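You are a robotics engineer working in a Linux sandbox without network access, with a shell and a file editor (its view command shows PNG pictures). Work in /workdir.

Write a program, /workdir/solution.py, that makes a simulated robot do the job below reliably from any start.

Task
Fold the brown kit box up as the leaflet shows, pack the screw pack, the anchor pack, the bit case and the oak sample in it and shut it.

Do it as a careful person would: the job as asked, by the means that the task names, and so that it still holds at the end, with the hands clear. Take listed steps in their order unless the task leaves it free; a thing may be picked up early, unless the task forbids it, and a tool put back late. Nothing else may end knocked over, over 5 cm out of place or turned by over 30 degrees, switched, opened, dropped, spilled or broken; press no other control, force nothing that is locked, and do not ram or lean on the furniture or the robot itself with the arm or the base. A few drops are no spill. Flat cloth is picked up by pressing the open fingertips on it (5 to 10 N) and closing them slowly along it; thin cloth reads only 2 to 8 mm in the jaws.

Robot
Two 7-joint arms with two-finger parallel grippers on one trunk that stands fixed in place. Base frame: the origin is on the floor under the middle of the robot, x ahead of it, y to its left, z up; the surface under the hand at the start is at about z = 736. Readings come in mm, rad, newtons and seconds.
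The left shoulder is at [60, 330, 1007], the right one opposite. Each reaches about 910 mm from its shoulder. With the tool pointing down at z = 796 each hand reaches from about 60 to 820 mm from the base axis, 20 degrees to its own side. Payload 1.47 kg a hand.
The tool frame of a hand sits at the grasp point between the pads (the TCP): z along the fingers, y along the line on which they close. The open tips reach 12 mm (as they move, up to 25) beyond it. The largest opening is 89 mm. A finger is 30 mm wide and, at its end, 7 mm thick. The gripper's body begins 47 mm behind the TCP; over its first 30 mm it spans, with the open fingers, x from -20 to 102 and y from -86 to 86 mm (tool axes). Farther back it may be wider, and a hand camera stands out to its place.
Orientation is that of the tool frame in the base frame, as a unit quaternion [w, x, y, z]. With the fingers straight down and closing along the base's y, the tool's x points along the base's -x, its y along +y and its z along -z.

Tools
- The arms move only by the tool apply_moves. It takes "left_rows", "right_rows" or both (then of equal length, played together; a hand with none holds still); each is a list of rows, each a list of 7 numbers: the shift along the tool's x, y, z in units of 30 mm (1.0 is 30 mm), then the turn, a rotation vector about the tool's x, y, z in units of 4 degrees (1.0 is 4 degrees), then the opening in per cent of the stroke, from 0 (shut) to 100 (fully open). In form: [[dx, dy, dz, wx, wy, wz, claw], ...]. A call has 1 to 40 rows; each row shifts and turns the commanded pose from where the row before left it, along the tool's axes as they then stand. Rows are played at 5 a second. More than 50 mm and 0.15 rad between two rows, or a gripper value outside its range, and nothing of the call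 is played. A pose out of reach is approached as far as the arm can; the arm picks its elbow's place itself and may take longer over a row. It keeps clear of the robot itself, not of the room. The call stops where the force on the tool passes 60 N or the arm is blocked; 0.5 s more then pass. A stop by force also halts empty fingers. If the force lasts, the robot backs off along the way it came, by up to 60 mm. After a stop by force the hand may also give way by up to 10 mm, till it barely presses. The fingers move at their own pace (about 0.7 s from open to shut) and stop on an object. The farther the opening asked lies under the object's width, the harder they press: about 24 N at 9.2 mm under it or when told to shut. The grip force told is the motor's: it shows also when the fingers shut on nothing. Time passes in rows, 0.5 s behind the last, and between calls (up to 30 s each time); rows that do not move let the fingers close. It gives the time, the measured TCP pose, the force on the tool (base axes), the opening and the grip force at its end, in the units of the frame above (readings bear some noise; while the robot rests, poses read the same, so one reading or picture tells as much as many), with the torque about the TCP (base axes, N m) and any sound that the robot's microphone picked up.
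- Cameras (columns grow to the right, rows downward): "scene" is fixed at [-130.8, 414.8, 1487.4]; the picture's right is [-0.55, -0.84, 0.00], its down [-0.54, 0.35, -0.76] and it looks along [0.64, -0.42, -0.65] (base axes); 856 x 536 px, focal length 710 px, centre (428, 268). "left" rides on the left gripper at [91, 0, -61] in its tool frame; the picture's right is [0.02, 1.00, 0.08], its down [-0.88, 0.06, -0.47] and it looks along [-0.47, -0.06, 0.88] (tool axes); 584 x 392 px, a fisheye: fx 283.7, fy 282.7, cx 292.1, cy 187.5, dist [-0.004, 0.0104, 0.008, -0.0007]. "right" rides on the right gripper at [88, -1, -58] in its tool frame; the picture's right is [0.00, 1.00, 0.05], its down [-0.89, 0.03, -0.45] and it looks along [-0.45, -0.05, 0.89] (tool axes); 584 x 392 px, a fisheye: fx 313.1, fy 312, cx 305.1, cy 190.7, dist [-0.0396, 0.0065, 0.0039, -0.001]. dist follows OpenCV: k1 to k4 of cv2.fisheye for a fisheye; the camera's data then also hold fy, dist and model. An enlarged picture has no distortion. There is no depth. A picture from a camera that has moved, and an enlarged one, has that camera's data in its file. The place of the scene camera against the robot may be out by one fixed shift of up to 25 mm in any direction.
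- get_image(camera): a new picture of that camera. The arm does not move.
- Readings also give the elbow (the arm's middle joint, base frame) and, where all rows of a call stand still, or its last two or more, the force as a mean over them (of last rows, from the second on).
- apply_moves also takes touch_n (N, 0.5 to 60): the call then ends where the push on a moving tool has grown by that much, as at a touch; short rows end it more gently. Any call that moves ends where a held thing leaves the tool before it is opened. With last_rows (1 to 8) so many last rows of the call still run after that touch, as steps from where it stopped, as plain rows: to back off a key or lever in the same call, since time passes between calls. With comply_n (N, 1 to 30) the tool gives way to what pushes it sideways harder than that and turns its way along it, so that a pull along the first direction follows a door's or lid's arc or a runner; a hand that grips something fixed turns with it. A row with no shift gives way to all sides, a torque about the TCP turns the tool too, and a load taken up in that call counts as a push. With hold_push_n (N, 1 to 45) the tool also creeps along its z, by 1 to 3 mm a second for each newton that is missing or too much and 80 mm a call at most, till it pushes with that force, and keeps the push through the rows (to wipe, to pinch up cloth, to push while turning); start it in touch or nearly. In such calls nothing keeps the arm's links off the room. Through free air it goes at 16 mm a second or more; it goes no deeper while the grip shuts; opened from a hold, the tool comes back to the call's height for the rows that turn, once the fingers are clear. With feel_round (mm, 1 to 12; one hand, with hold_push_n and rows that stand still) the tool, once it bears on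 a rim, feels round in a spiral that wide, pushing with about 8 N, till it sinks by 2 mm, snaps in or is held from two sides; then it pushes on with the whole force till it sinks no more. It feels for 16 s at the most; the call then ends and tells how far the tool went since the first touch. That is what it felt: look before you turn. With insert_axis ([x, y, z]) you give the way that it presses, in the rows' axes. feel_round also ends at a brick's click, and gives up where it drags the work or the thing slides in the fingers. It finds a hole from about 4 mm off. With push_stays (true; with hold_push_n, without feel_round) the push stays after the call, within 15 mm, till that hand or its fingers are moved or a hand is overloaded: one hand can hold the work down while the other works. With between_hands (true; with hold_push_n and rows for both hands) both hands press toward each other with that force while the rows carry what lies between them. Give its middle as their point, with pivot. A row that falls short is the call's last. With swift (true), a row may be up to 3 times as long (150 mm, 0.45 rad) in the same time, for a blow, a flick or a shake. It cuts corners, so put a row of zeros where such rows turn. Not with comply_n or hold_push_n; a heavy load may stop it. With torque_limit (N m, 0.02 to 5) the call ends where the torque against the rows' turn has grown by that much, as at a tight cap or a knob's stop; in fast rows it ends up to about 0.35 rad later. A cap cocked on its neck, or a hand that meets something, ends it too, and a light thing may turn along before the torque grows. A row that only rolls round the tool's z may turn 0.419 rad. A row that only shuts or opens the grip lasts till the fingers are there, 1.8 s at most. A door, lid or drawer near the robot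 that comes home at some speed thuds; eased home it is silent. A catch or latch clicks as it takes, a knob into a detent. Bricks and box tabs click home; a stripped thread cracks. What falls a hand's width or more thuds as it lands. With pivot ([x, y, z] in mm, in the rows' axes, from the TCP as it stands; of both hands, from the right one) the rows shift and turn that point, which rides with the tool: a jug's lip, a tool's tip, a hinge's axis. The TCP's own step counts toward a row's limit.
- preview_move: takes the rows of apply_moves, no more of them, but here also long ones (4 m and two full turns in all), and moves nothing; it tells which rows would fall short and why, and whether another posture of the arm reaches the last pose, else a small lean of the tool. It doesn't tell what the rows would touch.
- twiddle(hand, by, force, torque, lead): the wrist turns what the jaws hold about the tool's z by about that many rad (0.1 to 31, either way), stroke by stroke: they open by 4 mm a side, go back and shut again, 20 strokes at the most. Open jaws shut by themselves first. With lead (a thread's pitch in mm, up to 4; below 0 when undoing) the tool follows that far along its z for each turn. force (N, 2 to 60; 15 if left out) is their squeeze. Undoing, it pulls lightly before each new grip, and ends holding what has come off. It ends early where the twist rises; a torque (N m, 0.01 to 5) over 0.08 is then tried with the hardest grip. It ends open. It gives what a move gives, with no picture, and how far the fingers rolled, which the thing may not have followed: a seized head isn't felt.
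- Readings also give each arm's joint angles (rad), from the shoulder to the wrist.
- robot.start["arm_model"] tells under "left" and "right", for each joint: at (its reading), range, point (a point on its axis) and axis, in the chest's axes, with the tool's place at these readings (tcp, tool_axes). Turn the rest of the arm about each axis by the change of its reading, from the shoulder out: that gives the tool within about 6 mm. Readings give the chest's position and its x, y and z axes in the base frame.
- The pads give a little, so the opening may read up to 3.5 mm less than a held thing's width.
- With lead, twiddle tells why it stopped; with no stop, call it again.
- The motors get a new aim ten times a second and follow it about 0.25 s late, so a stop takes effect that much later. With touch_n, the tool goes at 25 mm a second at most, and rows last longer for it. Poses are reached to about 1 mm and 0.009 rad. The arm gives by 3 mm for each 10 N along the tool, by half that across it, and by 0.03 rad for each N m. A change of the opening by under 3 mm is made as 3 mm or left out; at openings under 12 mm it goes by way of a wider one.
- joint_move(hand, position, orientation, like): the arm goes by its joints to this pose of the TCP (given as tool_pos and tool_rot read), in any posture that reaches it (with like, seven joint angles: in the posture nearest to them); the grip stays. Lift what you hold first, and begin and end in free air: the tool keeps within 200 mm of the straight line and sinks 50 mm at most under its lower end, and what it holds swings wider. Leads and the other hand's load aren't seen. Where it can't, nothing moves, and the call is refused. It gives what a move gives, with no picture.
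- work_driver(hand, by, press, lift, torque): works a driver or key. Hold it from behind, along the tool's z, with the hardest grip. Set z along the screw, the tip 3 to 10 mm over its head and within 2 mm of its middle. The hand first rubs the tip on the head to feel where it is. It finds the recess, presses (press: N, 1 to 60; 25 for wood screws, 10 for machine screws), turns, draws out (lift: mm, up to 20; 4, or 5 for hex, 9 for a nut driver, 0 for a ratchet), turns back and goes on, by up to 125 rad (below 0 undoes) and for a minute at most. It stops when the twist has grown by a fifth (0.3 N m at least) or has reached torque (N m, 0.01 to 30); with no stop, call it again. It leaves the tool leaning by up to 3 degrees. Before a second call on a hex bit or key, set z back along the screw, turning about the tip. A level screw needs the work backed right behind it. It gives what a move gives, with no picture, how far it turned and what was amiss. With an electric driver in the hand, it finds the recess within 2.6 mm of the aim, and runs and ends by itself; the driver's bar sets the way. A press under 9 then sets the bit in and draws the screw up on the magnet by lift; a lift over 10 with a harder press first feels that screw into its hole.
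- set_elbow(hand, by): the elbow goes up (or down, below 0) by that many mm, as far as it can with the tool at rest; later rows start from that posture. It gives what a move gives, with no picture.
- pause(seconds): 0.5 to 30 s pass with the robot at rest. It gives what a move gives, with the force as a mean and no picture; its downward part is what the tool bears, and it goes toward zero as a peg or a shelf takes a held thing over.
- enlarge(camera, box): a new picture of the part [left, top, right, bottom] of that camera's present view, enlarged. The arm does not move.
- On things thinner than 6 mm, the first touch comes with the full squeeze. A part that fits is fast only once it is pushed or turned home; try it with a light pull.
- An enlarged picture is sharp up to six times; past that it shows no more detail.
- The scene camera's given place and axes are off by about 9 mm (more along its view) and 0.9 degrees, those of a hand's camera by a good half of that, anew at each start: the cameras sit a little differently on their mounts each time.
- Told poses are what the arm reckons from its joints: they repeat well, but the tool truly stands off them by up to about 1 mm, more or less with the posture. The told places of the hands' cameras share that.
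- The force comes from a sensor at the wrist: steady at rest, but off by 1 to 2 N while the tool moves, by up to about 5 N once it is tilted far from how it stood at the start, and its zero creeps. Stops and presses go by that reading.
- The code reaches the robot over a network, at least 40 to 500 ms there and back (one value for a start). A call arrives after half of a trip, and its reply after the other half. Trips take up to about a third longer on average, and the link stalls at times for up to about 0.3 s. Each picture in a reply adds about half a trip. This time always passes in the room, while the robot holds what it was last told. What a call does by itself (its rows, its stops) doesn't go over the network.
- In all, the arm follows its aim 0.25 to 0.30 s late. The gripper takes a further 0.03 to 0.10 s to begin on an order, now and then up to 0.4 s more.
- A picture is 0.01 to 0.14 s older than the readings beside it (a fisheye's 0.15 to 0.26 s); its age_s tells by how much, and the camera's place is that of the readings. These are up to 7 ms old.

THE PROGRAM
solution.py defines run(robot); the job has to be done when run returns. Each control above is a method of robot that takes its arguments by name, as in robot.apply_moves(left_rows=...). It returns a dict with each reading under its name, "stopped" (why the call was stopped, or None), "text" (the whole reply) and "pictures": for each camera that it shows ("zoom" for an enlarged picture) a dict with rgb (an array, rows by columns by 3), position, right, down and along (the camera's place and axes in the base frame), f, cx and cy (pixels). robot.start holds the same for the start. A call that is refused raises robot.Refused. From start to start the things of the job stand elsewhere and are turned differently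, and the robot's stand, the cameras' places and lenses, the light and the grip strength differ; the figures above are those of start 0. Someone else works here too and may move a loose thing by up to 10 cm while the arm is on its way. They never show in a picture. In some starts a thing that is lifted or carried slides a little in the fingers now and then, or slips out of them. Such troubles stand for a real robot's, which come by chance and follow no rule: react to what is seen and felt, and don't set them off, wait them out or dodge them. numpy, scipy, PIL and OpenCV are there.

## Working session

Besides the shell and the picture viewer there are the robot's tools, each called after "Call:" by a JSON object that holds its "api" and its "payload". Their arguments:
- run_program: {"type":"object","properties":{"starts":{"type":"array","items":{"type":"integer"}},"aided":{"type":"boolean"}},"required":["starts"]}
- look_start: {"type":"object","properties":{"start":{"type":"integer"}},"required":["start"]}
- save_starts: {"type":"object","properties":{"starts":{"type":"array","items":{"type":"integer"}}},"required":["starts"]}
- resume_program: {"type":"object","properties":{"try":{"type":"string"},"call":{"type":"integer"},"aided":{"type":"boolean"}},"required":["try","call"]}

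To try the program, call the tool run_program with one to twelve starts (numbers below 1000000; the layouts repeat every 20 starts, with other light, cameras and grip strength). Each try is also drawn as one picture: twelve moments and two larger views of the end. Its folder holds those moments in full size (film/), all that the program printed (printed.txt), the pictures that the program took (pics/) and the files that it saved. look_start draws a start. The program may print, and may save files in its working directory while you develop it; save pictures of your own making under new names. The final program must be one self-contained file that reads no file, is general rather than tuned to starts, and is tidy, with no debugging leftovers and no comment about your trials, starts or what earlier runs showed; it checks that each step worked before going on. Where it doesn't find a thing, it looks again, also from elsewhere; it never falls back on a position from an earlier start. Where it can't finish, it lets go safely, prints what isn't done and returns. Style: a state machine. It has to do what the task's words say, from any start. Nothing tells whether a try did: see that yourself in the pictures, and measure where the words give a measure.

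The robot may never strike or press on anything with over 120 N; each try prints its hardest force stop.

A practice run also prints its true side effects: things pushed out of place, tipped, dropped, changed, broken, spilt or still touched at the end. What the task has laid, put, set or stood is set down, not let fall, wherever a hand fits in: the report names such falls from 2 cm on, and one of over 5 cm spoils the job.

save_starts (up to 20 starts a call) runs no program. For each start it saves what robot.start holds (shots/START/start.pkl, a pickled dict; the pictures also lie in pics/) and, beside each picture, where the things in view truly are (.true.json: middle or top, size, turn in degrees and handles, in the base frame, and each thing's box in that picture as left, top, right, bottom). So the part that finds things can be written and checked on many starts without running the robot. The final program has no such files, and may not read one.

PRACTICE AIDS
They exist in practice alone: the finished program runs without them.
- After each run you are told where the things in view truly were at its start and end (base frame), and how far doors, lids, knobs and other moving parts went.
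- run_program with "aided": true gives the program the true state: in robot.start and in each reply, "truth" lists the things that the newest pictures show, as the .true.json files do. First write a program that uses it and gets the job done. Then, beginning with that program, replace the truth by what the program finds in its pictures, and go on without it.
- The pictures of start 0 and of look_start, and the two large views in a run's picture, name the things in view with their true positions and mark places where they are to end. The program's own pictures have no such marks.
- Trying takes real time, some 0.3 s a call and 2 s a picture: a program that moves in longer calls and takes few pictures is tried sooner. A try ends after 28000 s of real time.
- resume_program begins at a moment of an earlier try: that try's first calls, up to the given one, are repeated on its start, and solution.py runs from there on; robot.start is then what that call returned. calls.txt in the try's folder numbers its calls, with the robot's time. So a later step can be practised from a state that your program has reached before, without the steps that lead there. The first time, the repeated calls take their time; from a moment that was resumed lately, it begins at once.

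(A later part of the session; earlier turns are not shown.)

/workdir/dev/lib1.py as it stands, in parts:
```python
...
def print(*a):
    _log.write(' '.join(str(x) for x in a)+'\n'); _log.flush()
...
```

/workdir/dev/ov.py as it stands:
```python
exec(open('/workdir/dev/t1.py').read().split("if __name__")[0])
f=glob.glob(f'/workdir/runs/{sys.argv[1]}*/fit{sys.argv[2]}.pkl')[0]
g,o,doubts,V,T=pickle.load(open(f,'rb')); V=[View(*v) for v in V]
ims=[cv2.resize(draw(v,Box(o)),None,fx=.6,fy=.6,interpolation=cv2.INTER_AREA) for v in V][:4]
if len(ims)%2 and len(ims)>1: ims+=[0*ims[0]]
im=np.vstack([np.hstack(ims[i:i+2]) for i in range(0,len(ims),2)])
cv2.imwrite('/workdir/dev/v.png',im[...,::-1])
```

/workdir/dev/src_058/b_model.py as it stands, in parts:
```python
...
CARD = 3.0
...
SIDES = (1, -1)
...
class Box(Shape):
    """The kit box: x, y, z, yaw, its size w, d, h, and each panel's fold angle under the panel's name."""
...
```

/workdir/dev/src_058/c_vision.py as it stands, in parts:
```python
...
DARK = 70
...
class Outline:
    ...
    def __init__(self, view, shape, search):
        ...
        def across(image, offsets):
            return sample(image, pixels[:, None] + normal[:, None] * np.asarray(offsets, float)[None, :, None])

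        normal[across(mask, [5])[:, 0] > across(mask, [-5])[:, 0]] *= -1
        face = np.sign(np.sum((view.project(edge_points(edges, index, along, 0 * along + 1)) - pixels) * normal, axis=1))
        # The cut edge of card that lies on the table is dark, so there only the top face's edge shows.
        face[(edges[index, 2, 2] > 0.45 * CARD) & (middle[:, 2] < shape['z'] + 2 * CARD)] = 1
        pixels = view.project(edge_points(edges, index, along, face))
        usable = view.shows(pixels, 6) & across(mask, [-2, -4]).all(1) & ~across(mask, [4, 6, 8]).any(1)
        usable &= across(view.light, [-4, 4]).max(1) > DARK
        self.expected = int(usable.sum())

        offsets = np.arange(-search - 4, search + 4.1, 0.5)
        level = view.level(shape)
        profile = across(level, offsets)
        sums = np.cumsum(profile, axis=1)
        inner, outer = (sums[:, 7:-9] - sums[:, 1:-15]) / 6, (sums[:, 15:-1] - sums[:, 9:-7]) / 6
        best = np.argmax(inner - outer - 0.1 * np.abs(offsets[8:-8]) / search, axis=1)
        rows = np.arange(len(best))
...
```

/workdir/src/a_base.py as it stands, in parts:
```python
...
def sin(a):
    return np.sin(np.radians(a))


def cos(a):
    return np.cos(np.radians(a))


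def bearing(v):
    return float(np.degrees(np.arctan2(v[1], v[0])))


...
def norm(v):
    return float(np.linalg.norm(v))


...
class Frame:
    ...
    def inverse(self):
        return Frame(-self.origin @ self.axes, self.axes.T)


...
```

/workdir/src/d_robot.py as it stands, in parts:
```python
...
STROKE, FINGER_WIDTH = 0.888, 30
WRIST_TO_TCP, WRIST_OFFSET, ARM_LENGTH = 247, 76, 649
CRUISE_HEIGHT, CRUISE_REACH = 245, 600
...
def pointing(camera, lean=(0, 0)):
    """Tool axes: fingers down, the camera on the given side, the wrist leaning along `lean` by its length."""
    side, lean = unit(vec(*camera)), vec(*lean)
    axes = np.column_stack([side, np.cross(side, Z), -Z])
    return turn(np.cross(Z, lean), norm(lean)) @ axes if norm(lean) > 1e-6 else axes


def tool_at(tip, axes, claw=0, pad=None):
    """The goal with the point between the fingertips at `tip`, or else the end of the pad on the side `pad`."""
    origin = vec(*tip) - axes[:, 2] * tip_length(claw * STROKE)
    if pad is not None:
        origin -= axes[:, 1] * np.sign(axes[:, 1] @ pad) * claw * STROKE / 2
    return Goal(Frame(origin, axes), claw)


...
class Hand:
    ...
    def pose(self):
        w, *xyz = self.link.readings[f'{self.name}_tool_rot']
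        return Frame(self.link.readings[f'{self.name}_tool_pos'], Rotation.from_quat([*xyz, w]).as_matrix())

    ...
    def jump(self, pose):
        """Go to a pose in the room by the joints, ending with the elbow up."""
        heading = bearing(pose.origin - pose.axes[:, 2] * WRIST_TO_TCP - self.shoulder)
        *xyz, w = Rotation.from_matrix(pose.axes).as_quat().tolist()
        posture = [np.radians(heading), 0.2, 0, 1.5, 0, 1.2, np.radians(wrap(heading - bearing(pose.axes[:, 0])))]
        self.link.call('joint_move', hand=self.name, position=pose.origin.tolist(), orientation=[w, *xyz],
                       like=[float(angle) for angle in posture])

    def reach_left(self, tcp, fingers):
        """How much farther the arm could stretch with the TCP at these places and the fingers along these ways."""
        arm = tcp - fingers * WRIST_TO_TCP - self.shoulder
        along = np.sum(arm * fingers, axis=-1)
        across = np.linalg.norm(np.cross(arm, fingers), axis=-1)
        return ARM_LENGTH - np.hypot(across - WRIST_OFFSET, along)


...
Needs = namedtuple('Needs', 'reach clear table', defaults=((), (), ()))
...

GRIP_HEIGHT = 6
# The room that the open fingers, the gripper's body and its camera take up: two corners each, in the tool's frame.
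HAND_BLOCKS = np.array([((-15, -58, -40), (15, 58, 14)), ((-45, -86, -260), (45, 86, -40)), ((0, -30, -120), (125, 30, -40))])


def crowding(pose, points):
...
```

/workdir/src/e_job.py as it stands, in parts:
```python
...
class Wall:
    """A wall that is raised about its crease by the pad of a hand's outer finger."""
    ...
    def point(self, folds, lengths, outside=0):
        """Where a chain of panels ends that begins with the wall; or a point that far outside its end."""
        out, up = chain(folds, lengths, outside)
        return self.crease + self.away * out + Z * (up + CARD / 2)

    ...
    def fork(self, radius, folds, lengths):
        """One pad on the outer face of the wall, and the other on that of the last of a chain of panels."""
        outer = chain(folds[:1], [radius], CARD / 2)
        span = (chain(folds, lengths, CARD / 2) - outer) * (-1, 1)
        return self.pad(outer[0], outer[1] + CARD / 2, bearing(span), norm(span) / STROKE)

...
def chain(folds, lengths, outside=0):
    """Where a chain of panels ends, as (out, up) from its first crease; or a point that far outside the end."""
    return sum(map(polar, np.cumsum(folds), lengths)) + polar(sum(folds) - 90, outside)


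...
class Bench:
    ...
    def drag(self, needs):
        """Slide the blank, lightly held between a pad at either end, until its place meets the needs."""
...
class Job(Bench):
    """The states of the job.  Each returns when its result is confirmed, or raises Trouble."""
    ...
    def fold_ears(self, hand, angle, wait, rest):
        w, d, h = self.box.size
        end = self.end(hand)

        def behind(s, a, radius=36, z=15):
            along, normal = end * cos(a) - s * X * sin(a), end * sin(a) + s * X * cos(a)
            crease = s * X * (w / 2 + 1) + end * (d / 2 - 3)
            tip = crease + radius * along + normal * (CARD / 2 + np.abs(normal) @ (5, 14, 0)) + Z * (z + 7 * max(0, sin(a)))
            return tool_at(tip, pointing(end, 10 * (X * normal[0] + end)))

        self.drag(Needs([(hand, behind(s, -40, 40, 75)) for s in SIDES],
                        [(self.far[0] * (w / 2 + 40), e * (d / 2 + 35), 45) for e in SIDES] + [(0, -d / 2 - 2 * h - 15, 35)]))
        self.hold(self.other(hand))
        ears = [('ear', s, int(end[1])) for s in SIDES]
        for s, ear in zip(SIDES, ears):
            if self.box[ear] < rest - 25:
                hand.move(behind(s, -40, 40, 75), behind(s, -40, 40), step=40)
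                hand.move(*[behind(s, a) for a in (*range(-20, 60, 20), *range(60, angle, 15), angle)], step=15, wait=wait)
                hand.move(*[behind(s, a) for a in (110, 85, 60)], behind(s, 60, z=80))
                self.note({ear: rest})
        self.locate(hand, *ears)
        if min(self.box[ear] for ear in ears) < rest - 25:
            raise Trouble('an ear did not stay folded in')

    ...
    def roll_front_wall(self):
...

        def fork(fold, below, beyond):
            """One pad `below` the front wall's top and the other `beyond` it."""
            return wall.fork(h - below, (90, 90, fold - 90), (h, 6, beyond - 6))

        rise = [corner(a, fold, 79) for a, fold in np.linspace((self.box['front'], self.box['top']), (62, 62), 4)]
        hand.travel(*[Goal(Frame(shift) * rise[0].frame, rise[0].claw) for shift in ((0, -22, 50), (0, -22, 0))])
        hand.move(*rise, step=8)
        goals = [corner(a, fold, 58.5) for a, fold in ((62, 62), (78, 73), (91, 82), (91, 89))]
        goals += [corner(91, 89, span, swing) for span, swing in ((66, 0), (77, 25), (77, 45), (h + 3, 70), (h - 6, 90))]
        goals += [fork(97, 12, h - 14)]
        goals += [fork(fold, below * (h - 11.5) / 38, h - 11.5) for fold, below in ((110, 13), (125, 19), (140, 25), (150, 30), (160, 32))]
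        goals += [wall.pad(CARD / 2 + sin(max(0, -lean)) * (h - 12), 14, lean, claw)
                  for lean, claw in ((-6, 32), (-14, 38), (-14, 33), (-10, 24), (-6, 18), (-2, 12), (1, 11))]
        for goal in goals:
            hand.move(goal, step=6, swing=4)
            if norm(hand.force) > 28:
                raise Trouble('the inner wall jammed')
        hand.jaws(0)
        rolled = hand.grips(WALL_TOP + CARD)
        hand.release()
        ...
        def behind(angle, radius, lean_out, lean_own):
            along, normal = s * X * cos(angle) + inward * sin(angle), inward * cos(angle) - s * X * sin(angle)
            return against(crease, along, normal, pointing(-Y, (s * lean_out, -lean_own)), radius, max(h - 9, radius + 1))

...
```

```bash
cd /workdir; rm -rf dev/src_060; cp -r src dev/src_060; dev/s 060; grep -A45 "== crease" runs/060_start212/log.txt | cut -c1-200; grep -A45 "== roll" runs/060_start217/log.txt | cut -c1-200
```

```text
# runs/060_start203
== END call 357 t 726 E[0 -1 0]-1 bw=87 fw=90 iw=91 lbe=90 lf=86 lfe=89 lid=94 llw=92 ls=90 rbe=90 rfe=90 rlw=92 rs=89 wt=90
# runs/060_start204
== END call 375 t 790 E[0 -1 0]1 bw=87 fw=90 iw=90 lbe=90 lf=85 lfe=90 lid=94 llw=94 ls=89 rbe=90 rfe=89 rlw=94 rs=90 wt=90
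# runs/060_start209
== END call 372 t 643 E[1 0 0]-0 bw=88 fw=89 iw=91 lbe=90 lf=84 lfe=90 lid=94 llw=90 ls=90 rbe=89 rfe=90 rlw=89 rs=89 wt=90
# runs/060_start212
!! TROUBLE crease_inner_wall the box was not seen as expected
== END call 140 t 308 E[-2 1 0]-0 fw=42 iw=1 lbe=89 lfe=77 ls=75 rbe=90 rfe=78 rs=73 wt=45
# runs/060_start215
== END call 328 t 610 E[0 -1 0]-0 bw=87 fw=90 iw=88 lbe=90 lf=85 lfe=89 lid=94 llw=91 ls=90 rbe=90 rfe=90 rlw=94 rs=90 wt=90
# runs/060_start217
!! TROUBLE roll_front_wall the inner wall jammed
== END call 160 t 299 E[-1 1 0]1 fw=91 iw=56 lbe=89 lfe=89 ls=90 rbe=88 rfe=90 rs=89 wt=98
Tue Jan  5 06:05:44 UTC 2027
== crease_inner_wall call 112 t 251 E[0 0 0]-0 lbe=89 lfe=77 ls=75 rbe=90 rfe=78 rs=73
113 pry:3 F [0.7 -127.8 112.1] f[0 0 0] w44 E[0 0 0]-0 
114 pry:3 F [-0.4 -132.9 84.2] f[0 0 0] w88 E[0 0 0]-0 
115 pry:4 F [-0.7 -132.5 11.6] f[0 0 0] w88 E[0 0 0]-0 
116 pry:7 F [0.2 -131.8 5.1] f[0 0 0] w88 E[-1 0 0]-0 
117 pry:9 F [-1.8 -125.2 4.7] f[0 -11 2] w89 E[-1 1 0]-0 
118 pry:13 F [-1.1 -97.1 71.4] f[-1 -5 1] w89 fw=30 iw=11 wt=13 E[-1 1 0]-0 
119 pry:15 F [1.4 -129.2 7.2] f[0 0 -1] w88 fw=9 iw=-1 wt=-1 E[-1 1 0]-0 
120 crease_inner_wall:6 F [-1.1 -123.3 22.3] f[0 -7 0] w89 E[-2 1 0]-0 
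121 seize:3 F [1.3 -101.4 86.3] f[2 0 -4] w89 fw=37 iw=5 wt=6 E[-2 1 0]-0 
122 seize:4 F [-0.9 -109.1 33.7] f[0 -1 -2] w13 fw=33 iw=2 wt=3 E[-2 1 0]-0 
123 seize:5 F [-0.7 -109.4 33.3] f[2 -1 -2] w3 fw=38 iw=0 E[-2 1 0]-0 
124 crease_inner_wall:8 F [-0.9 -109.1 33.2] f[2 -1 -4] w7 fw=36 E[-2 1 0]-0 
125 crease_inner_wall:10 F [-1.7 -118.5 15.1] f[1 -4 4] w8 fw=16 iw=14 wt=48 E[-2 1 0]-0 
126 crease_inner_wall:10 F [-1.9 -115.5 16.3] f[-2 -3 5] w7 iw=11 wt=87 E[-2 1 0]-0 
127 crease_inner_wall:12 F [1.7 -114.2 21.6] f[-1 -2 0] w6 fw=24 iw=5 wt=65 E[-2 1 0]-0 
128 crease_inner_wall:12 F [0.6 -67.8 55.6] f[2 -4 3] w8 fw=80 iw=1 lfe=90 rfe=91 wt=54 E[-2 1 0]-0 
129 crease_inner_wall:13 F [-0.6 -102.2 42.4] f[1 -4 3] w7 fw=40 lfe=77 rfe=78 wt=59 E[-2 1 0]-0 
130 release:2 F [-0.5 -102.6 43.3] f[0 0 0] w31 fw=42 wt=45 E[-2 1 0]-0 
131 release:3 F [0.1 -92.8 109.3] f[0 0 0] w31 E[-2 1 0]-0 
132 locate:4 F [1. -109.2 128.9] f[0 0 0] w15 E[-2 1 0]-0 
133 locate:4 F [-0.1 -125.5 150.1] f[0 0 0] w0 E[-2 1 0]-0 
134 locate:5 get_image E[-2 1 0]-0 
 fit share 0.33 sp 1.54 at [481. 58.7 180.4] e++=88 e-+=88 e+-=82 e--=82 s+=76 s-=77 front=43 top=46
 fit share 0.33 sp 1.54 at [481. 58.7 180.4] e++=88 e-+=88 e+-=82 e--=82 s+=76 s-=77 front=43 top=46
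135 locate:4 F [69.9 -125.4 200.1] f[0 0 -1] w0 E[-2 1 0]-0 
136 locate:5 get_image E[-2 1 0]-0 
 fit share 0.41 sp 0.67 at [481.1 60.9 180.4] e++=88 e-+=86 e+-=82 e--=82 s+=76 s-=77 front=45 top=46
 fit share 0.41 sp 0.67 at [481.1 60.9 180.4] e++=88 e-+=86 e+-=82 e--=82 s+=76 s-=77 front=45 top=46
137 locate:4 F [-40.3 -124.5 169.6] f[0 0 -1] w0 E[-2 1 0]-0 
138 locate:5 get_image E[-2 1 0]-0 
 fit share 0.40 sp 0.67 at [481. 60.3 180.4] e++=88 e-+=87 e+-=82 e--=82 s+=76 s-=77 front=45 top=46
 fit share 0.40 sp 0.67 at [481. 60.3 180.4] e++=88 e-+=87 e+-=82 e--=82 s+=76 s-=77 front=45 top=46
!! TROUBLE crease_inner_wall the box was not seen as expected
139 state:10 get_image E[-2 1 0]-0 
140 state:10 get_image E[-2 1 0]-0 
== END call 140 t 308 E[-2 1 0]-0 fw=42 iw=1 lbe=89 lfe=77 ls=75 rbe=90 rfe=78 rs=73 wt=45
== roll_front_wall call 132 t 260 E[1 1 0]0 fw=47 iw=0 lbe=89 lfe=76 ls=74 rbe=88 rfe=76 rs=72 wt=45
133 let_go:2 B [5.1 46.7 17.1] f[1 1 0] w56 el-57 E[2 3 0]0 
134 let_go:2 B [0.2 124.2 150.3] f[0 0 0] w0 E[2 3 0]0 
135 grip_wall:3 B [-108.6 10.2 113.8] f[0 0 0] w58 E[2 3 0]0 
136 grip_wall:4 B [-108.8 8.6 16. ] f[0 1 0] w18 E[4 3 0]0 
137 grip_wall:5 B [-108.9 8.9 17.1] f[1 1 2] w3 lfe=87 ls=90 E[0 2 0]-1 
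138 roll_front_wall:7 B [-110.5 7.9 17.3] f[2 3 12] w3 E[-2 1 0]-1 
139 locate:4 F [0.4 -125.4 149.6] f[0 0 0] w0 E[-2 1 0]-1 
140 locate:5 get_image E[-2 1 0]-1 
 fit share 0.47 sp 1.04 at [474.2 191.8 179.2] e++=88 e-+=87 e+-=82 e--=82 s+=77 s-=92 front=45 top=46
 fit share 0.47 sp 1.04 at [474.2 191.8 179.2] e++=88 e-+=87 e+-=82 e--=82 s+=77 s-=92 front=45 top=46
141 locate:4 F [69.7 -124.7 199.9] f[0 -1 1] w0 E[-2 1 0]-1 
142 locate:5 get_image E[-2 1 0]-1 
 fit share 0.54 sp 0.55 at [473.9 192.8 179.3] e++=88 e-+=87 e+-=81 e--=82 s+=77 s-=91 front=46 top=45
143 roll_front_wall:23 F [95.8 -133. 50.1] f[0 -1 1] w85 E[0 0 0]-0 
144 roll_front_wall:24 F [96.5 -83.9 51.1] f[0 -2 1] w85 el62 fw=63 iw=2 rfe=80 wt=57 E[0 0 0]-0 
145 roll_front_wall:32 F [89.9 -84.4 49.7] f[-1 -2 2] w68 el73 rfe=84 rs=81 wt=64 E[0 0 0]-0 REM left hand out of reach, approached as far as the arm can: row 2 (row 2: the arm would meet the robot's 
146 roll_front_wall:32 F [88.4 -65.2 46.5] f[3 -2 2] w64 el65 fw=77 iw=4 lfe=89 rfe=88 rs=85 wt=71 E[-1 0 0]1 
147 roll_front_wall:32 F [85.5 -50.6 43.4] f[2 -3 4] w60 fw=91 rfe=90 rs=91 wt=77 E[-1 1 0]1 
148 roll_front_wall:32 F [85.1 -49.7 41.6] f[2 -4 4] w60 iw=6 wt=82 E[-1 1 0]1 
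149 roll_front_wall:32 F [86.5 -56.6 41.7] f[1 -1 4] w66 rs=89 E[-1 1 0]1 
150 roll_front_wall:32 F [82.1 -71.9 42.1] f[0 -1 4] w77 E[-1 1 0]1 
151 roll_front_wall:32 F [69.9 -80.6 41.7] f[0 -1 5] w78 E[-1 1 0]1 
152 roll_front_wall:32 F [50.2 -70.6 40.4] f[1 -1 5] w51 fw=89 wt=84 E[-1 1 0]1 
153 roll_front_wall:32 F [38.8 -62.5 40.8] f[2 -2 5] w42 wt=80 E[-1 1 0]1 
154 roll_front_wall:32 F [38.6 -59.8 40.4] f[1 -2 5] w35 fw=91 wt=84 E[-1 1 0]1 
155 roll_front_wall:32 F [38.6 -59.2 37.6] f[1 -2 8] w36 wt=93 E[-1 1 0]1 
156 roll_front_wall:32 F [38.3 -60.1 35.3] f[4 -2 16] w34 iw=11 wt=98 E[-1 1 0]1 
157 roll_front_wall:32 F [38.3 -62. 27.9] f[7 1 22] w31 iw=48 E[-1 1 0]1 
158 roll_front_wall:32 F [38.2 -62.4 26.7] f[11 4 35] w30 iw=56 E[-1 1 0]1 
!! TROUBLE roll_front_wall the inner wall jammed
159 state:10 get_image E[-1 1 0]1 
160 state:10 get_image E[-1 1 0]1 
== END call 160 t 299 E[-1 1 0]1 fw=91 iw=56 lbe=89 lfe=89 ls=90 rbe=88 rfe=90 rs=89 wt=98
```

```bash
cd /workdir && for s in 203 204 209 215; do echo "# $s"; grep "fit share" runs/060_start$s/log.txt | sed -n 3p; grep "roll_front_wall:3[2-9]" runs/060_start$s/log.txt | tail -16 | cut -d' ' -f3- | sed 's/E\[.*//' | cut -c1-100; done; grep "fit share" runs/060_start217/log.txt | sed -n 3p; python3 dev/ov.py 060_start212 138
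```

```text
# 203
 fit share 0.77 sp 0.17 at [485. 91.4 192.1] z=746 w=208 d=168 h=45
F [34.4 -72.5 41.2] f[2 -2 3] w42 el47 wt=80 
F [34. -70.2 40.5] f[3 -3 6] w35 el47 wt=85 
F [33.8 -70.1 37. ] f[4 -4 7] w36 el52 wt=95 
F [33.6 -71. 35.1] f[7 -5 15] w33 el54 iw=12 wt=98 
F [32.2 -72.7 28.6] f[7 -6 21] w29 el57 iw=40 
F [31.5 -73.4 17.5] f[-1 0 0] w24 el57 iw=51 rfe=90 
F [32.5 -73.6 21.7] f[-4 1 -2] w24 el55 ls=92 
F [33.3 -76.3 20.5] f[-5 1 -2] w20 el56 iw=60 
F [35.2 -76.6 15.5] f[1 -1 8] w27 el72 iw=57 ls=90 
F [35. -77.5 10.7] f[3 -2 11] w35 el86 iw=59 
F [35. -77.1 10.3] f[4 -1 10] w34 el86 iw=63 wt=94 
F [34.3 -79.1 9.9] f[1 3 3] w29 el82 iw=81 wt=81 
F [32.7 -83. 12.1] f[0 3 -1] w18 el76 iw=100 wt=72 
F [33.7 -81.5 13. ] f[-2 1 -2] w12 el70 iw=107 wt=69 
F [34. -81.8 14.3] f[-1 0 -1] w10 el66 iw=103 wt=76 
F [34. -82. 13.8] f[0 -2 -1] w9 el67 
# 204
 fit share 0.96 sp 0.16 at [631.8 -71.3 2.5] z=746 w=198 d=149 h=50
F [-28.4 -57.5 44.6] f[-1 -1 3] w39 el45 wt=86 
F [-28.2 -56.2 40.2] f[-1 -1 4] w39 el54 iw=9 wt=97 
F [-28. -58.5 36.3] f[-3 -1 10] w34 el57 iw=18 wt=99 
F [-28. -61.1 28. ] f[-1 0 11] w29 el60 iw=41 
F [-28.2 -62.6 21.5] f[1 0 1] w25 el58 iw=51 
F [-28.1 -62.9 22.4] f[2 2 -2] w25 el58 wt=97 
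F [-28.3 -66.3 22. ] f[1 1 0] w21 el58 iw=59 
F [-28.3 -66.2 22. ] f[-1 0 4] w21 el59 
F [-28.8 -66.2 14.1] f[0 -1 7] w28 el77 
F [-29.3 -67.3 11.8] f[-3 -1 10] w35 el86 iw=66 wt=92 
F [-29.2 -67.6 12.1] f[-5 2 12] w33 el85 iw=68 
F [-27.8 -73.5 11.5] f[1 2 9] w24 el82 iw=98 wt=73 
F [-28. -74.2 10.8] f[4 2 2] w16 el77 iw=108 wt=69 
F [-30.7 -72.6 11.3] f[4 3 -2] w10 el72 wt=72 
F [-30.2 -72. 12.6] f[1 0 -2] w10 el68 iw=105 wt=75 
F [-29.9 -72.6 12.6] f[-1 1 0] w10 el69 rs=92 wt=77 
# 209
 fit share 0.93 sp 0.14 at [612. 44. 171.1] z=750 w=203 d=150 h=47
F [31. -57.8 39.6] f[3 -1 5] w37 iw=8 wt=95 
F [31.1 -59.9 35.8] f[6 -3 14] w32 fw=91 iw=17 wt=99 
F [30.3 -62. 29.7] f[1 -2 4] w29 iw=38 
F [30.1 -61.7 29.4] f[3 -2 10] w29 rfe=90 
F [29.5 -62.7 23.1] f[0 0 2] w26 iw=44 
F [29.8 -64.7 22.9] f[-3 2 2] w25 iw=46 
F [31.4 -67.6 20.9] f[-1 1 0] w21 fw=89 iw=58 wt=97 
F [31.3 -67.6 20.9] f[-1 0 2] w21 
F [30.7 -67.2 15.8] f[3 -4 10] w28 el54 
F [30.4 -68.5 12.5] f[2 -4 13] w34 el63 
F [30.3 -68.1 12. ] f[1 -3 15] w34 el62 iw=62 wt=95 
F [30.5 -70.2 11.2] f[-4 1 9] w28 el58 iw=84 wt=80 
F [31.8 -73.6 10.9] f[-6 2 4] w18 el54 iw=104 wt=70 
F [33.2 -73. 10.7] f[-5 1 0] w10 el49 iw=109 
F [33.4 -72.4 12.4] f[-1 -2 -1] w10 el46 iw=101 wt=78 
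F [33.4 -72.9 12.4] f[-1 -2 0] w9 el47 
# 215
 fit share 0.97 sp 0.14 at [496.3 124.7 191.3] z=735 w=208 d=157 h=49
F [32.8 -63.1 36.5] f[1 -2 4] w34 el61 iw=20 rfe=90 
F [32.9 -63. 36.2] f[1 -2 11] w35 el62 
F [32.7 -66.3 30.2] f[1 -1 5] w28 el65 iw=39 
F [31.8 -65. 28.9] f[-1 -2 8] w30 el67 iw=36 
F [33.5 -67. 22.5] f[-3 -1 6] w26 el64 iw=50 
F [35.5 -70.1 18.8] f[0 -3 2] w22 el66 iw=60 
F [35.7 -70. 18.9] f[0 -3 -2] w22 el66 
F [33.5 -68.8 15.5] f[2 -2 5] w30 el88 iw=56 
F [32.5 -71.5 11. ] f[-1 0 4] w37 el101 iw=64 wt=93 
F [33.7 -74.5 10.3] f[-3 -2 5] w32 el103 iw=85 wt=80 
F [34.6 -74.8 10.9] f[-3 0 0] w24 el94 iw=98 rs=88 wt=72 
F [36.4 -76.2 12.1] f[0 0 0] w18 el87 wt=80 
F [34.4 -76.9 13.4] f[1 -2 0] w15 el87 
F [34. -75.7 13.9] f[1 -3 1] w11 el79 
F [34.2 -75.4 14. ] f[0 -3 0] w10 el76 
F [34.4 -75.6 13.9] f[-1 -3 0] w10 el76 
 fit share 0.95 sp 0.24 at [430.7 271.6 188.5] z=732 w=218 d=149 h=45
```

View /workdir/dev/v.png

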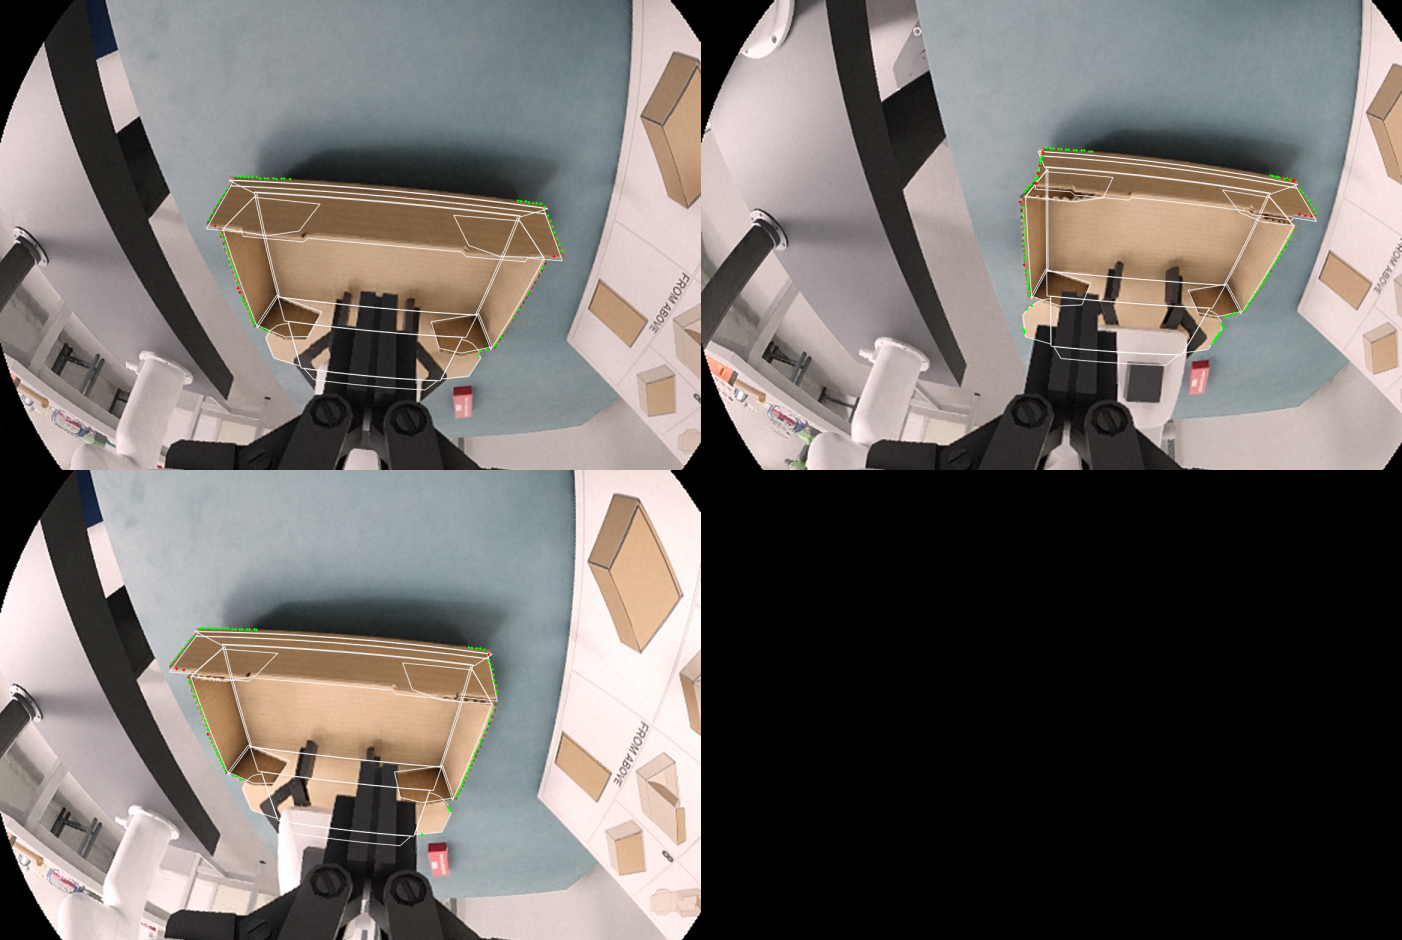

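```bash
cd /workdir && grep -h "REM" runs/060_*/log.txt | cut -c1-330; for s in 203 204 209 215; do echo "# $s"; grep "^==" runs/060_start$s/log.txt | awk '{printf "%s:%s ", substr($2,1,12), $4}'; echo; grep "fit share" runs/060_start$s/log.txt | awk '{printf "%s/%s ", $3, $5}'; echo; done
```

```text
160 lock_tabs:4 F [0.6 -76.8 48. ] f[0 0 0] w0 el67 iw=98 wt=81 E[-3 -1 0]0 REM heard: click, click
166 lock_tabs:4 F [-0.9 -66.4 53.1] f[0 0 0] w0 el65 iw=98 wt=81 E[1 -1 0]-0 REM heard: click, click
186 lock_tabs:4 F [0. -68.2 50.4] f[0 0 1] w0 el48 E[0 -2 0]-0 REM heard: click, click
148 roll_front_wall:32 F [34.4 -76.9 13.4] f[1 -2 0] w15 el87 E[0 -1 0]0 REM heard: click, click
145 roll_front_wall:32 F [89.9 -84.4 49.7] f[-1 -2 2] w68 el73 rfe=84 rs=81 wt=64 E[0 0 0]-0 REM left hand out of reach, approached as far as the arm can: row 2 (row 2: the arm would meet the robot's body; short by 4.0 mm and 0.052 rad)
# 203
survey:0 fold_far_sid:17 fold_near_si:36 fold_back_ea:68 fold_front_e:84 crease_inner:100 roll_front_w:122 lock_tabs:158 raise_back_w:162 fold_wings:186 fold_flap:203 pack_screw:224 pack_anchor:264 pack_bit:286 pack_oak:305 shut_lid:324 END:357 
0.77/0.78 0.76/0.24 0.77/0.17 0.69/0.15 0.68/0.21 0.96/0.16 0.87/0.16 0.87/0.23 0.86/0.46 0.87/0.34 0.86/0.22 0.86/0.18 0.71/0.92 0.77/0.77 0.67/0.17 0.58/0.21 0.54/0.20 0.52/0.19 0.64/0.14 0.57/0.18 0.52/0.21 0.56/0.22 
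# 204
survey:0 fold_far_sid:17 fold_near_si:47 fold_back_ea:60 fold_front_e:87 crease_inner:103 roll_front_w:125 lock_tabs:164 raise_back_w:168 fold_wings:192 fold_flap:209 pack_screw:229 pack_anchor:250 pack_bit:273 pack_oak:293 shut_lid:337 END:375 
0.96/0.57 0.96/0.19 0.96/0.16 0.98/0.15 0.89/0.14 0.88/0.17 0.87/0.26 0.83/0.25 0.77/0.44 0.79/0.33 0.76/0.26 0.75/0.22 0.76/0.83 0.64/1.06 0.64/1.06 0.67/0.64 0.67/0.18 0.57/0.25 0.61/0.23 0.56/0.22 0.64/0.16 0.57/0.23 0.56/0.23 0.55/0.22 
# 209
survey:0 fold_far_sid:17 fold_near_si:47 fold_back_ea:79 fold_front_e:106 crease_inner:122 roll_front_w:146 lock_tabs:184 raise_back_w:188 fold_wings:211 fold_flap:228 pack_screw:247 pack_anchor:272 pack_bit:295 pack_oak:320 shut_lid:338 END:372 
0.92/0.39 0.93/0.19 0.93/0.14 0.98/0.16 0.85/0.16 0.81/0.18 0.96/0.18 0.82/0.18 0.80/0.28 0.87/0.27 0.58/0.43 0.68/0.36 0.74/0.27 0.79/0.22 0.43/1.58 0.43/1.58 0.53/0.55 0.49/0.80 0.49/0.80 0.56/0.16 0.54/0.21 0.57/0.22 0.54/0.18 0.70/0.21 0.51/0.17 0.50/0.22 0.50/0.22 0.57/0.17 
# 215
survey:0 fold_far_sid:17 fold_near_si:36 fold_back_ea:49 fold_front_e:76 crease_inner:92 roll_front_w:114 lock_tabs:153 raise_back_w:157 fold_wings:181 fold_flap:198 pack_screw:218 pack_anchor:235 pack_bit:254 pack_oak:275 shut_lid:293 END:328 
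0.96/0.71 0.97/0.22 0.97/0.14 0.91/0.13 0.90/0.15 0.87/0.24 0.95/0.21 0.89/0.39 0.90/0.29 0.91/0.23 0.88/0.17 0.55/0.76 0.66/0.69 0.73/0.16 0.67/0.24 0.65/0.19 0.60/0.23 0.72/0.18 0.59/0.17 0.76/0.19 0.65/0.17 
```

```bash
cd /workdir && for s in 203 204 209 215; do echo "# $s"; sed -n '/== pack_screw/,/== END/p' runs/060_start$s/log.txt | grep -E "^==|fit (scr|anc|bit|oak)|release:3|set_aside|search" | cut -c1-150 | sed 's/bw=.*//' ; done | head -90
```

```text
# 203
== pack_screw call 224 t 482 E[-1 2 0]0 
 fit scr share 1.00 size 82x52 true [82.0, 53.0] err [0.3 -0.7] -0
 fit scr share 0.97 size 81x52 true [82.0, 53.0] err [-0.3 -0.4] -0
242 release:3 B [-212.2 462.8 74.3] f[0 0 0] w66 E[-1 2 0]0 
 fit scr share 0.75 size 81x52 true [82.0, 53.0] err [-0.6 -0.2] -0
 fit bit share 0.88 size 111x26 true [116.0, 29.0] err [-3.4 -0.2] -0
 fit scr share 1.00 size 80x52 true [82.0, 53.0] err [-0.6 -0.8] -0
 fit bit share 0.79 size 111x25 true [116.0, 29.0] err [-2.7 0.1] -0
 fit scr share 0.68 size 80x52 true [82.0, 53.0] err [-0.7 -0.3] -1
264 release:3 B [56.6 -16.8 79.9] f[0 0 0] w59 E[1 1 0]0 
== pack_anchor call 264 t 555 E[1 1 0]0 
 fit oak share 1.00 size 69x40 true [70.0, 44.0] err [1.5 -0.7] 0
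 fit anc share 0.31 size 66x44 true [70.0, 46.0] err [-9.2 -182.3] 54
 fit anc share 1.00 size 69x45 true [70.0, 46.0] err [-0.6 -0.9] -0
 fit anc share 0.83 size 69x45 true [70.0, 46.0] err [-0.7 -0.7] -0
286 release:3 F [-59. -18.8 78.9] f[1 0 -1] w53 E[-1 1 0]-0 
== pack_bit call 286 t 596 E[-1 1 0]-0 
 fit bit share 0.79 size 110x28 true [116.0, 29.0] err [-0.3 -0.5] 0
 fit bit share 0.71 size 111x27 true [116.0, 29.0] err [-2.3 -0.2] -0
305 release:3 B [-2.9 51.8 77.4] f[0 0 -1] w37 E[0 1 0]0 
== pack_oak call 305 t 632 E[0 1 0]0 
 fit oak share 1.00 size 68x43 true [70.0, 44.0] err [0.3 0.5] 0
 fit oak share 0.91 size 68x43 true [70.0, 44.0] err [0.1 0.5] 0
324 release:3 F [-2.5 -19.7 83.4] f[1 0 0] w53 E[-1 1 0]-0 scr[57 -19 12]90/0 
== shut_lid call 324 t 668 E[-1 1 0]-0 
== END call 357 t 726 E[0 -1 0]-1 
# 204
== pack_screw call 229 t 512 E[0 -1 0]0 
 fit scr share 0.87 size 78x50 true [77.0, 50.0] err [-0.2 -0.6] 0
 fit anc share 0.56 size 67x44 true [69.0, 46.0] err [-0.5 15.1] -2
 fit scr share 0.87 size 78x50 true [77.0, 50.0] err [-0.6 -0.5] 0
250 release:3 F [51.8 -13.8 79. ] f[0 0 0] w57 el46 E[1 1 0]0 
== pack_anchor call 250 t 550 E[1 1 0]0 
 fit anc share 0.88 size 65x44 true [69.0, 46.0] err [0.9 0. ] -0
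 fit anc share 0.76 size 69x45 true [69.0, 46.0] err [-0.1 -0.1] -0
273 release:3 F [-56.2 -13.2 80.3] f[0 0 0] w53 E[1 1 0]0 
== pack_bit call 273 t 593 E[1 1 0]0 
 fit bit share 0.71 size 108x27 true [110.0, 27.0] err [-1.4 -0.7] 1
 fit bit share 0.75 size 107x27 true [110.0, 27.0] err [-1.4 -0.4] 1
293 release:3 B [-2.6 47.9 76.8] f[0 0 -1] w36 el-59 E[0 0 0]0 
== pack_oak call 293 t 633 E[0 0 0]0 
 fit oak share 0.97 size 68x44 true [70.0, 44.0] err [-1. -1.] 0
 fit oak share 0.00 size 68x44 true [70.0, 44.0] err [90.2 2.3] -1
 fit oak share 1.00 size 69x44 true [70.0, 44.0] err [-1.2 -0.9] -0
 fit oak share 1.00 size 68x44 true [70.0, 44.0] err [-1.3 -1. ] -1
 fit oak share 1.00 size 68x43 true [70.0, 44.0] err [-1.5 -0.9] 0
315 release:3 B [207.9 402.5 74.1] f[0 0 -1] w52 E[0 0 0]0 
 fit oak share 1.00 size 68x44 true [70.0, 44.0] err [-1.5 -1.5] -0
 fit oak share 1.00 size 67x43 true [70.0, 44.0] err [-1.5 -1.3] 0
337 release:3 B [-6.2 -11.5 83.8] f[0 0 -1] w52 E[-1 1 0]0 
== shut_lid call 337 t 718 E[-1 1 0]0 
== END call 375 t 790 E[0 -1 0]1 
# 209
== pack_screw call 247 t 457 E[1 1 0]-1 
 fit scr share 0.92 size 75x49 true [76.0, 49.0] err [-1.6 0.8] -0
 fit bit share 0.88 size 113x27 true [115.0, 29.0] err [-0.1 -1.8] -1
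 fit scr share 0.67 size 75x48 true [76.0, 49.0] err [-1.5 0.8] -1
272 release:3 B [55.6 -14.4 78.6] f[1 0 0] w56 E[1 3 0]-1 
== pack_anchor call 272 t 494 E[1 3 0]-1 
 fit oak share 1.00 size 68x41 true [70.0, 44.0] err [-0.4 -1.5] -0
 fit anc share 0.94 size 67x45 true [68.0, 45.0] err [-0.6 -0.8] 0
 fit anc share 0.97 size 65x44 true [68.0, 45.0] err [0. -1.] 0
295 release:3 F [-58.4 -14.7 78.6] f[0 0 0] w53 E[-2 0 0]-1 
== pack_bit call 295 t 530 E[-2 0 0]-1 
 fit oak share 0.97 size 70x40 true [70.0, 44.0] err [-0.5 0.5] -1
 fit bit share 0.62 size 112x27 true [115.0, 29.0] err [13.1 -1.6] -0
 fit bit share 0.93 size 113x28 true [115.0, 29.0] err [-2. -1.] -1
 fit bit share 0.82 size 111x28 true [115.0, 29.0] err [-2.2 -1.1] -1
320 release:3 B [-1.7 46.9 76.7] f[0 0 -1] w37 E[1 2 0]-0 
== pack_oak call 320 t 567 E[1 2 0]-0 
 fit oak share 0.94 size 68x43 true [70.0, 44.0] err [-0.7 0. ] 1
 fit oak share 0.97 size 67x43 true [70.0, 44.0] err [-0.8 0.7] 0
338 release:3 F [-1.6 -15.3 82.9] f[0 0 0] w52 E[-1 0 0]-1 
== shut_lid call 338 t 594 E[-1 0 0]-1 
== END call 372 t 643 E[1 0 0]-0 
# 215
== pack_screw call 218 t 432 E[0 1 0]-0 
 fit scr share 0.75 size 75x48 true [75.0, 48.0] err [0.3 0.4] 0
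 fit scr share 0.69 size 74x48 true [75.0, 48.0] err [0.3 0.2] 0
235 release:3 F [55.5 -17. 79.9] f[0 1 0] w56 E[0 1 0]-0 
== pack_anchor call 235 t 460 E[0 1 0]-0 
 fit anc share 0.93 size 60x40 true [61.0, 41.0] err [0.1 -0.5] 0
 fit anc share 0.00 size 66x44 true [61.0, 41.0] err [43. -334.] -88
 fit anc share 0.83 size 60x40 true [61.0, 41.0] err [0.1 -0.9] -0
254 release:3 F [-58.9 -17.2 78.8] f[0 0 0] w48 E[-1 0 0]-0 
== pack_bit call 254 t 492 E[-1 0 0]-0 
 fit bit share 0.86 size 113x28 true [114.0, 28.0] err [-0.4 1.6] 0
 fit oak share 1.00 size 67x42 true [70.0, 44.0] err [-0.1 -1.4] 0
 fit bit share 0.89 size 113x28 true [114.0, 28.0] err [-0.2 1.1] 0
```

```bash
cd /workdir && python3 - <<'E'
p='src/c_vision.py'
s=open(p).read()
s=s.replace("""        usable &= across(view.light, [-4, 4]).max(1) > DARK
""","""        within, without = across(view.light, [-4, 4]).T
        usable &= (np.maximum(within, without) > DARK) & (without > 0.4 * within)
""")
open(p,'w').write(s)
p='src/e_job.py'
s=open(p).read()
s=s.replace('''        def fork(fold, below, beyond):
            """One pad `below` the front wall's top and the other `beyond` it."""
            return wall.fork(h - below, (90, 90, fold - 90), (h, 6, beyond - 6))
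''','''        def fork(fold, lean, short):
            """One pad on the front wall, and the other's tip on the inner wall, `short` of its free edge."""
            panels = (90, 90, fold - 90), (h, 6, h - 2 - short)
            out, up = chain(*panels, CARD / 2)
            return wall.fork(up + (out - CARD / 2) * sin(lean) / cos(lean), *panels)
''')
s=s.replace('''        goals += [fork(97, 12, h - 14)]
        goals += [fork(fold, below * (h - 11.5) / 38, h - 11.5) for fold, below in ((110, 13), (125, 19), (140, 25), (150, 30), (160, 32))]
''','''        goals += [fork(*stage) for stage in ((86, 25, 8), (100, 25, 8), (112, 24, 9), (125, 16, 10),
                                             (140, 7, 12), (150, 7, 13.5), (160, 8, 15))]
''')
open(p,'w').write(s)
E
cat src/a_base.py src/b_model.py src/c_vision.py src/d_robot.py src/e_job.py > solution.py; cat >> solution.py <<'E'
def run(robot):
    job=Job(robot); hand=job.hands[0]
    hand.jump(tool_at((450,280,900),pointing((0,1))).frame)
    for bx in (420,450,480):
        for by in (0,60,120,190,260):
            job.box=Box(dict(x=bx,y=by,z=735,yaw=180,w=218,d=150,h=45)); far=-X; w,d,h=job.box.size
            wall=Wall(hand,-Y*d/2-far*(w/2-70),-Y,far)
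            def corner(a, fold, span, swing=-15):
                way, camera = -far * cos(swing) - Y * sin(swing), far * sin(swing) - Y * cos(swing)
                tip = wall.point((a, fold), (h, h - 14), CARD / 2) + FINGER_WIDTH / 2 * (camera - far)
                jaws = span, tip[2] - (h - 10)
                return tool_at(tip, pointing(camera, way * bearing(jaws)), min(100, norm(jaws) / STROKE), -way)
            g=job.box.frame*corner(62,62,58.5).frame
            c=hand.pose.inverse()*g
            r=robot.preview_move(left_rows=[[*(c.origin/30),*(np.degrees(Rotation.from_matrix(c.axes).as_rotvec())/4),50]])
            print(bx,by,g.out(-Z*WRIST_TO_TCP).round(),r['text'][:170].replace('\n',' '))
E
```

```text
(no output)
```

Call:
{"api": "run_program", "payload": {"starts": [217], "aided": true}}

```text
start 217: the program ran to its end; ended at 5 s after 16 calls; force stops 0; side effects: none; picture: runs/061_start217/film.png
truly, at the start (base frame, mm): brown kit box middle [430.0, 271.0, 734.0], turned -171.0 degrees; screw pack middle [633.0, -189.0, 741.0], turned 149.0 degrees; brown kit box inside top [430.0, 270.0, 735.0], turned -171.0 degrees; anchor pack middle [365.0, 520.0, 742.0], turned -167.0 degrees; bit case middle [411.0, -159.0, 740.0], turned 18.0 degrees; oak sample middle [646.0, 513.0, 741.0], turned -22.0 degrees; brown kit box lid flap middle [471.0, -1.0, 734.0], turned to 0.0 degrees (shut 90.0, open 0.0); brown kit box lid middle [458.0, 85.0, 734.0], turned to 0.0 degrees (shut 90.0, open 0.0); brown kit box front wall middle [416.0, 367.0, 734.0], turned to -0.0 degrees (shut 90.0, open 0.0); brown kit box wall top middle [412.0, 393.0, 734.0], turned to -0.0 degrees (shut 90.0, open 0.0); brown kit box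 inner wall middle [408.0, 417.0, 734.0], turned to 0.0 degrees (shut 90.0, open 0.0); brown kit box right lid wing middle [339.0, 64.0, 734.0], turned to 0.0 degrees (shut 90.0, open 0.0); brown kit box right front ear middle [285.0, 353.0, 734.0], turned to -0.0 degrees (shut 90.0, open 0.0); brown kit box left lid wing middle [579.0, 100.0, 734.0], turned to 0.0 degrees (shut 90.0, open 0.0); brown kit box right side middle [300.0, 252.0, 734.0], turned to 0.0 degrees (shut 90.0, open 0.0); brown kit box back wall middle [445.0, 176.0, 734.0], turned to -0.0 degrees (shut 90.0, open 0.0)
truly, at the end (base frame, mm): brown kit box middle [430.0, 271.0, 734.0], turned -171.0 degrees; screw pack middle [633.0, -189.0, 741.0], turned 149.0 degrees; brown kit box inside top [430.0, 270.0, 735.0], turned -171.0 degrees; anchor pack middle [365.0, 520.0, 742.0], turned -167.0 degrees; bit case middle [411.0, -159.0, 740.0], turned 18.0 degrees; oak sample middle [646.0, 513.0, 741.0], turned -22.0 degrees; brown kit box front wall middle [416.0, 367.0, 734.0], turned to -0.0 degrees (shut 90.0, open 0.0); brown kit box back wall middle [445.0, 176.0, 734.0], turned to -0.0 degrees (shut 90.0, open 0.0); brown kit box left side middle [560.0, 291.0, 734.0], turned to 0.0 degrees (shut 90.0, open 0.0); brown kit box wall top middle [412.0, 393.0, 734.0], turned to -0.0 degrees (shut 90.0, open 0.0); brown kit box inner wall middle [408.0, 417.0, 734.0], turned to 0.0 degrees (shut 90.0, open 0.0); brown kit box left front ear middle [545.0, 392.0, 734.0], turned to -0.0 degrees (shut 90.0, open 0.0); brown kit box left back ear middle [574.0, 196.0, 734.0], turned to 0.0 degrees (shut 90.0, open 0.0); brown kit box right side middle [300.0, 252.0, 734.0], turned to 0.0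 degrees (shut 90.0, open 0.0); brown kit box right front ear middle [285.0, 353.0, 734.0], turned to -0.0 degrees (shut 90.0, open 0.0); brown kit box right back ear middle [315.0, 157.0, 734.0], turned to 0.0 degrees (shut 90.0, open 0.0)
truly, parts that move: brown kit box lid flap turns from 90 (shut) to 0 (open) degrees: 0 at the start, 0 to 0 on the way, 0 at the end; brown kit box lid turns from 90 (shut) to 0 (open) degrees: 0 at the start, 0 to 0 on the way, 0 at the end; brown kit box front wall turns from 90 (shut) to 0 (open) degrees: -0 at the start, -0 to -0 on the way, -0 at the end; brown kit box wall top turns from 90 (shut) to 0 (open) degrees: -0 at the start, -0 to -0 on the way, -0 at the end; brown kit box inner wall turns from 90 (shut) to 0 (open) degrees: 0 at the start, 0 to 0 on the way, 0 at the end; brown kit box right lid wing turns from 90 (shut) to 0 (open) degrees: 0 at the start, 0 to 0 on the way, 0 at the end; brown kit box right front ear turns from 90 (shut) to 0 (open) degrees: -0 at the start, -0 to -0 on the way, -0 at the end; brown kit box left lid wing turns from 90 (shut) to 0 (open) degrees: 0 at the start, 0 to 0 on the way, 0 at the end
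420 0 [ 208.   53. 1019.] every row is in reach
420 60 [ 208.  113. 1019.] left hand would fall short: row 1 (row 1: the arm would meet the robot's body; short by 33.0 mm and 0.087 rad; another posture of the arm reaches the last pose)
420 120 [ 208.  173. 1019.] left hand would fall short: row 1 (row 1: the arm would meet the robot's body; short by 46.0 mm and 0.14 rad; another posture of the arm reaches the last pose)
420 190 [ 208.  243. 1019.] left hand would fall short: row 1 (row 1: the arm would meet the robot's body; short by 44.0 mm and 0.14 rad; another posture of the arm reaches the last pose)
420 260 [ 208.  313. 1019.] left hand would fall short: row 1 (row 1: the arm would meet the robot's body; short by 43.0 mm and 0.14 rad; another posture of the arm reaches the last pose)
450 0 [ 238.   53. 1019.] every row is in reach
450 60 [ 238.  113. 1019.] every row is in reach
450 120 [ 238.  173. 1019.] left hand would fall short: row 1 (row 1: the arm would meet the robot's body; short by 32.0 mm and 0.105 rad; another posture of the arm reaches the last pose)
450 190 [ 238.  243. 1019.] left hand would fall short: row 1 (row 1: the arm would meet the robot's body; short by 29.0 mm and 0.105 rad; another posture of the arm reaches the last pose)
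450 260 [ 238.  313. 1019.] left hand would fall short: row 1 (row 1: joint 4 at its end (1 is at the shoulder); short by 21.0 mm and 0.07 rad; another posture of the arm reaches the last pose)
480 0 [ 268.   53. 1019.] every row is in reach
480 60 [ 268.  113. 1019.] every row is in reach
480 120 [ 268.  173. 1019.] left hand would fall short: row 1 (row 1: the arm would meet the robot's body; short by 20.0 mm and 0.07 rad; another posture of the arm reaches the last pose)
480 190 [ 268.  243. 1019.] left hand would fall short: row 1 (row 1: the arm would meet the robot's body; short by 23.0 mm and 0.087 rad; another posture of the arm reaches the last pose)
480 260 [ 268.  313. 1019.] every row is in reach
```

```bash
cd /workdir && python3 - <<'E'
p='src/d_robot.py'
s=open(p).read()
s=s.replace('''        """How much farther the arm could stretch with the TCP at these places and the fingers along these ways."""''','''        """How much more the arm could stretch or fold, with the TCP at these places and the fingers along these ways."""''')
s=s.replace('''        return ARM_LENGTH - np.hypot(across - WRIST_OFFSET, along)
''','''        cramped = np.where(fingers[..., 2] > -cos(20), np.hypot(across, along) - ARM_FOLDED, np.inf)
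        return np.minimum(ARM_LENGTH - np.hypot(across - WRIST_OFFSET, along), cramped)
''')
s=s.replace("WRIST_TO_TCP, WRIST_OFFSET, ARM_LENGTH = 247, 76, 649","WRIST_TO_TCP, WRIST_OFFSET, ARM_LENGTH, ARM_FOLDED = 247, 76, 649, 240")
s=s.replace("\n\n\n\nGRIP_HEIGHT","\n\n\nGRIP_HEIGHT")
open(p,'w').write(s)
p='src/e_job.py'
s=open(p).read()
s=s.replace('''        self.drag(Needs([(hand, behind(s, -40, 40, 75)) for s in SIDES],
''','''        near_corner = tool_at(-self.far * (w / 2 - 20) - Y * (d / 2 + 10) + Z * h, pointing(-Y, -self.far * 26 + Y * 7))
        self.drag(Needs([(self.front_hand, near_corner), *[(hand, behind(s, -40, 40, 75)) for s in SIDES]],
''')
open(p,'w').write(s)
E
grep -n "ARM_FOLDED\|near_corner\|def fork(fold" src/*.py; dev/b retry
```

```text
src/d_robot.py:4:WRIST_TO_TCP, WRIST_OFFSET, ARM_LENGTH, ARM_FOLDED = 247, 76, 649, 240
src/d_robot.py:220:        cramped = np.where(fingers[..., 2] > -cos(20), np.hypot(across, along) - ARM_FOLDED, np.inf)
src/e_job.py:306:        near_corner = tool_at(-self.far * (w / 2 - 20) - Y * (d / 2 + 10) + Z * h, pointing(-Y, -self.far * 26 + Y * 7))
src/e_job.py:307:        self.drag(Needs([(self.front_hand, near_corner), *[(hand, behind(s, -40, 40, 75)) for s in SIDES]],
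src/e_job.py:368:        def fork(fold, lean, short):
```

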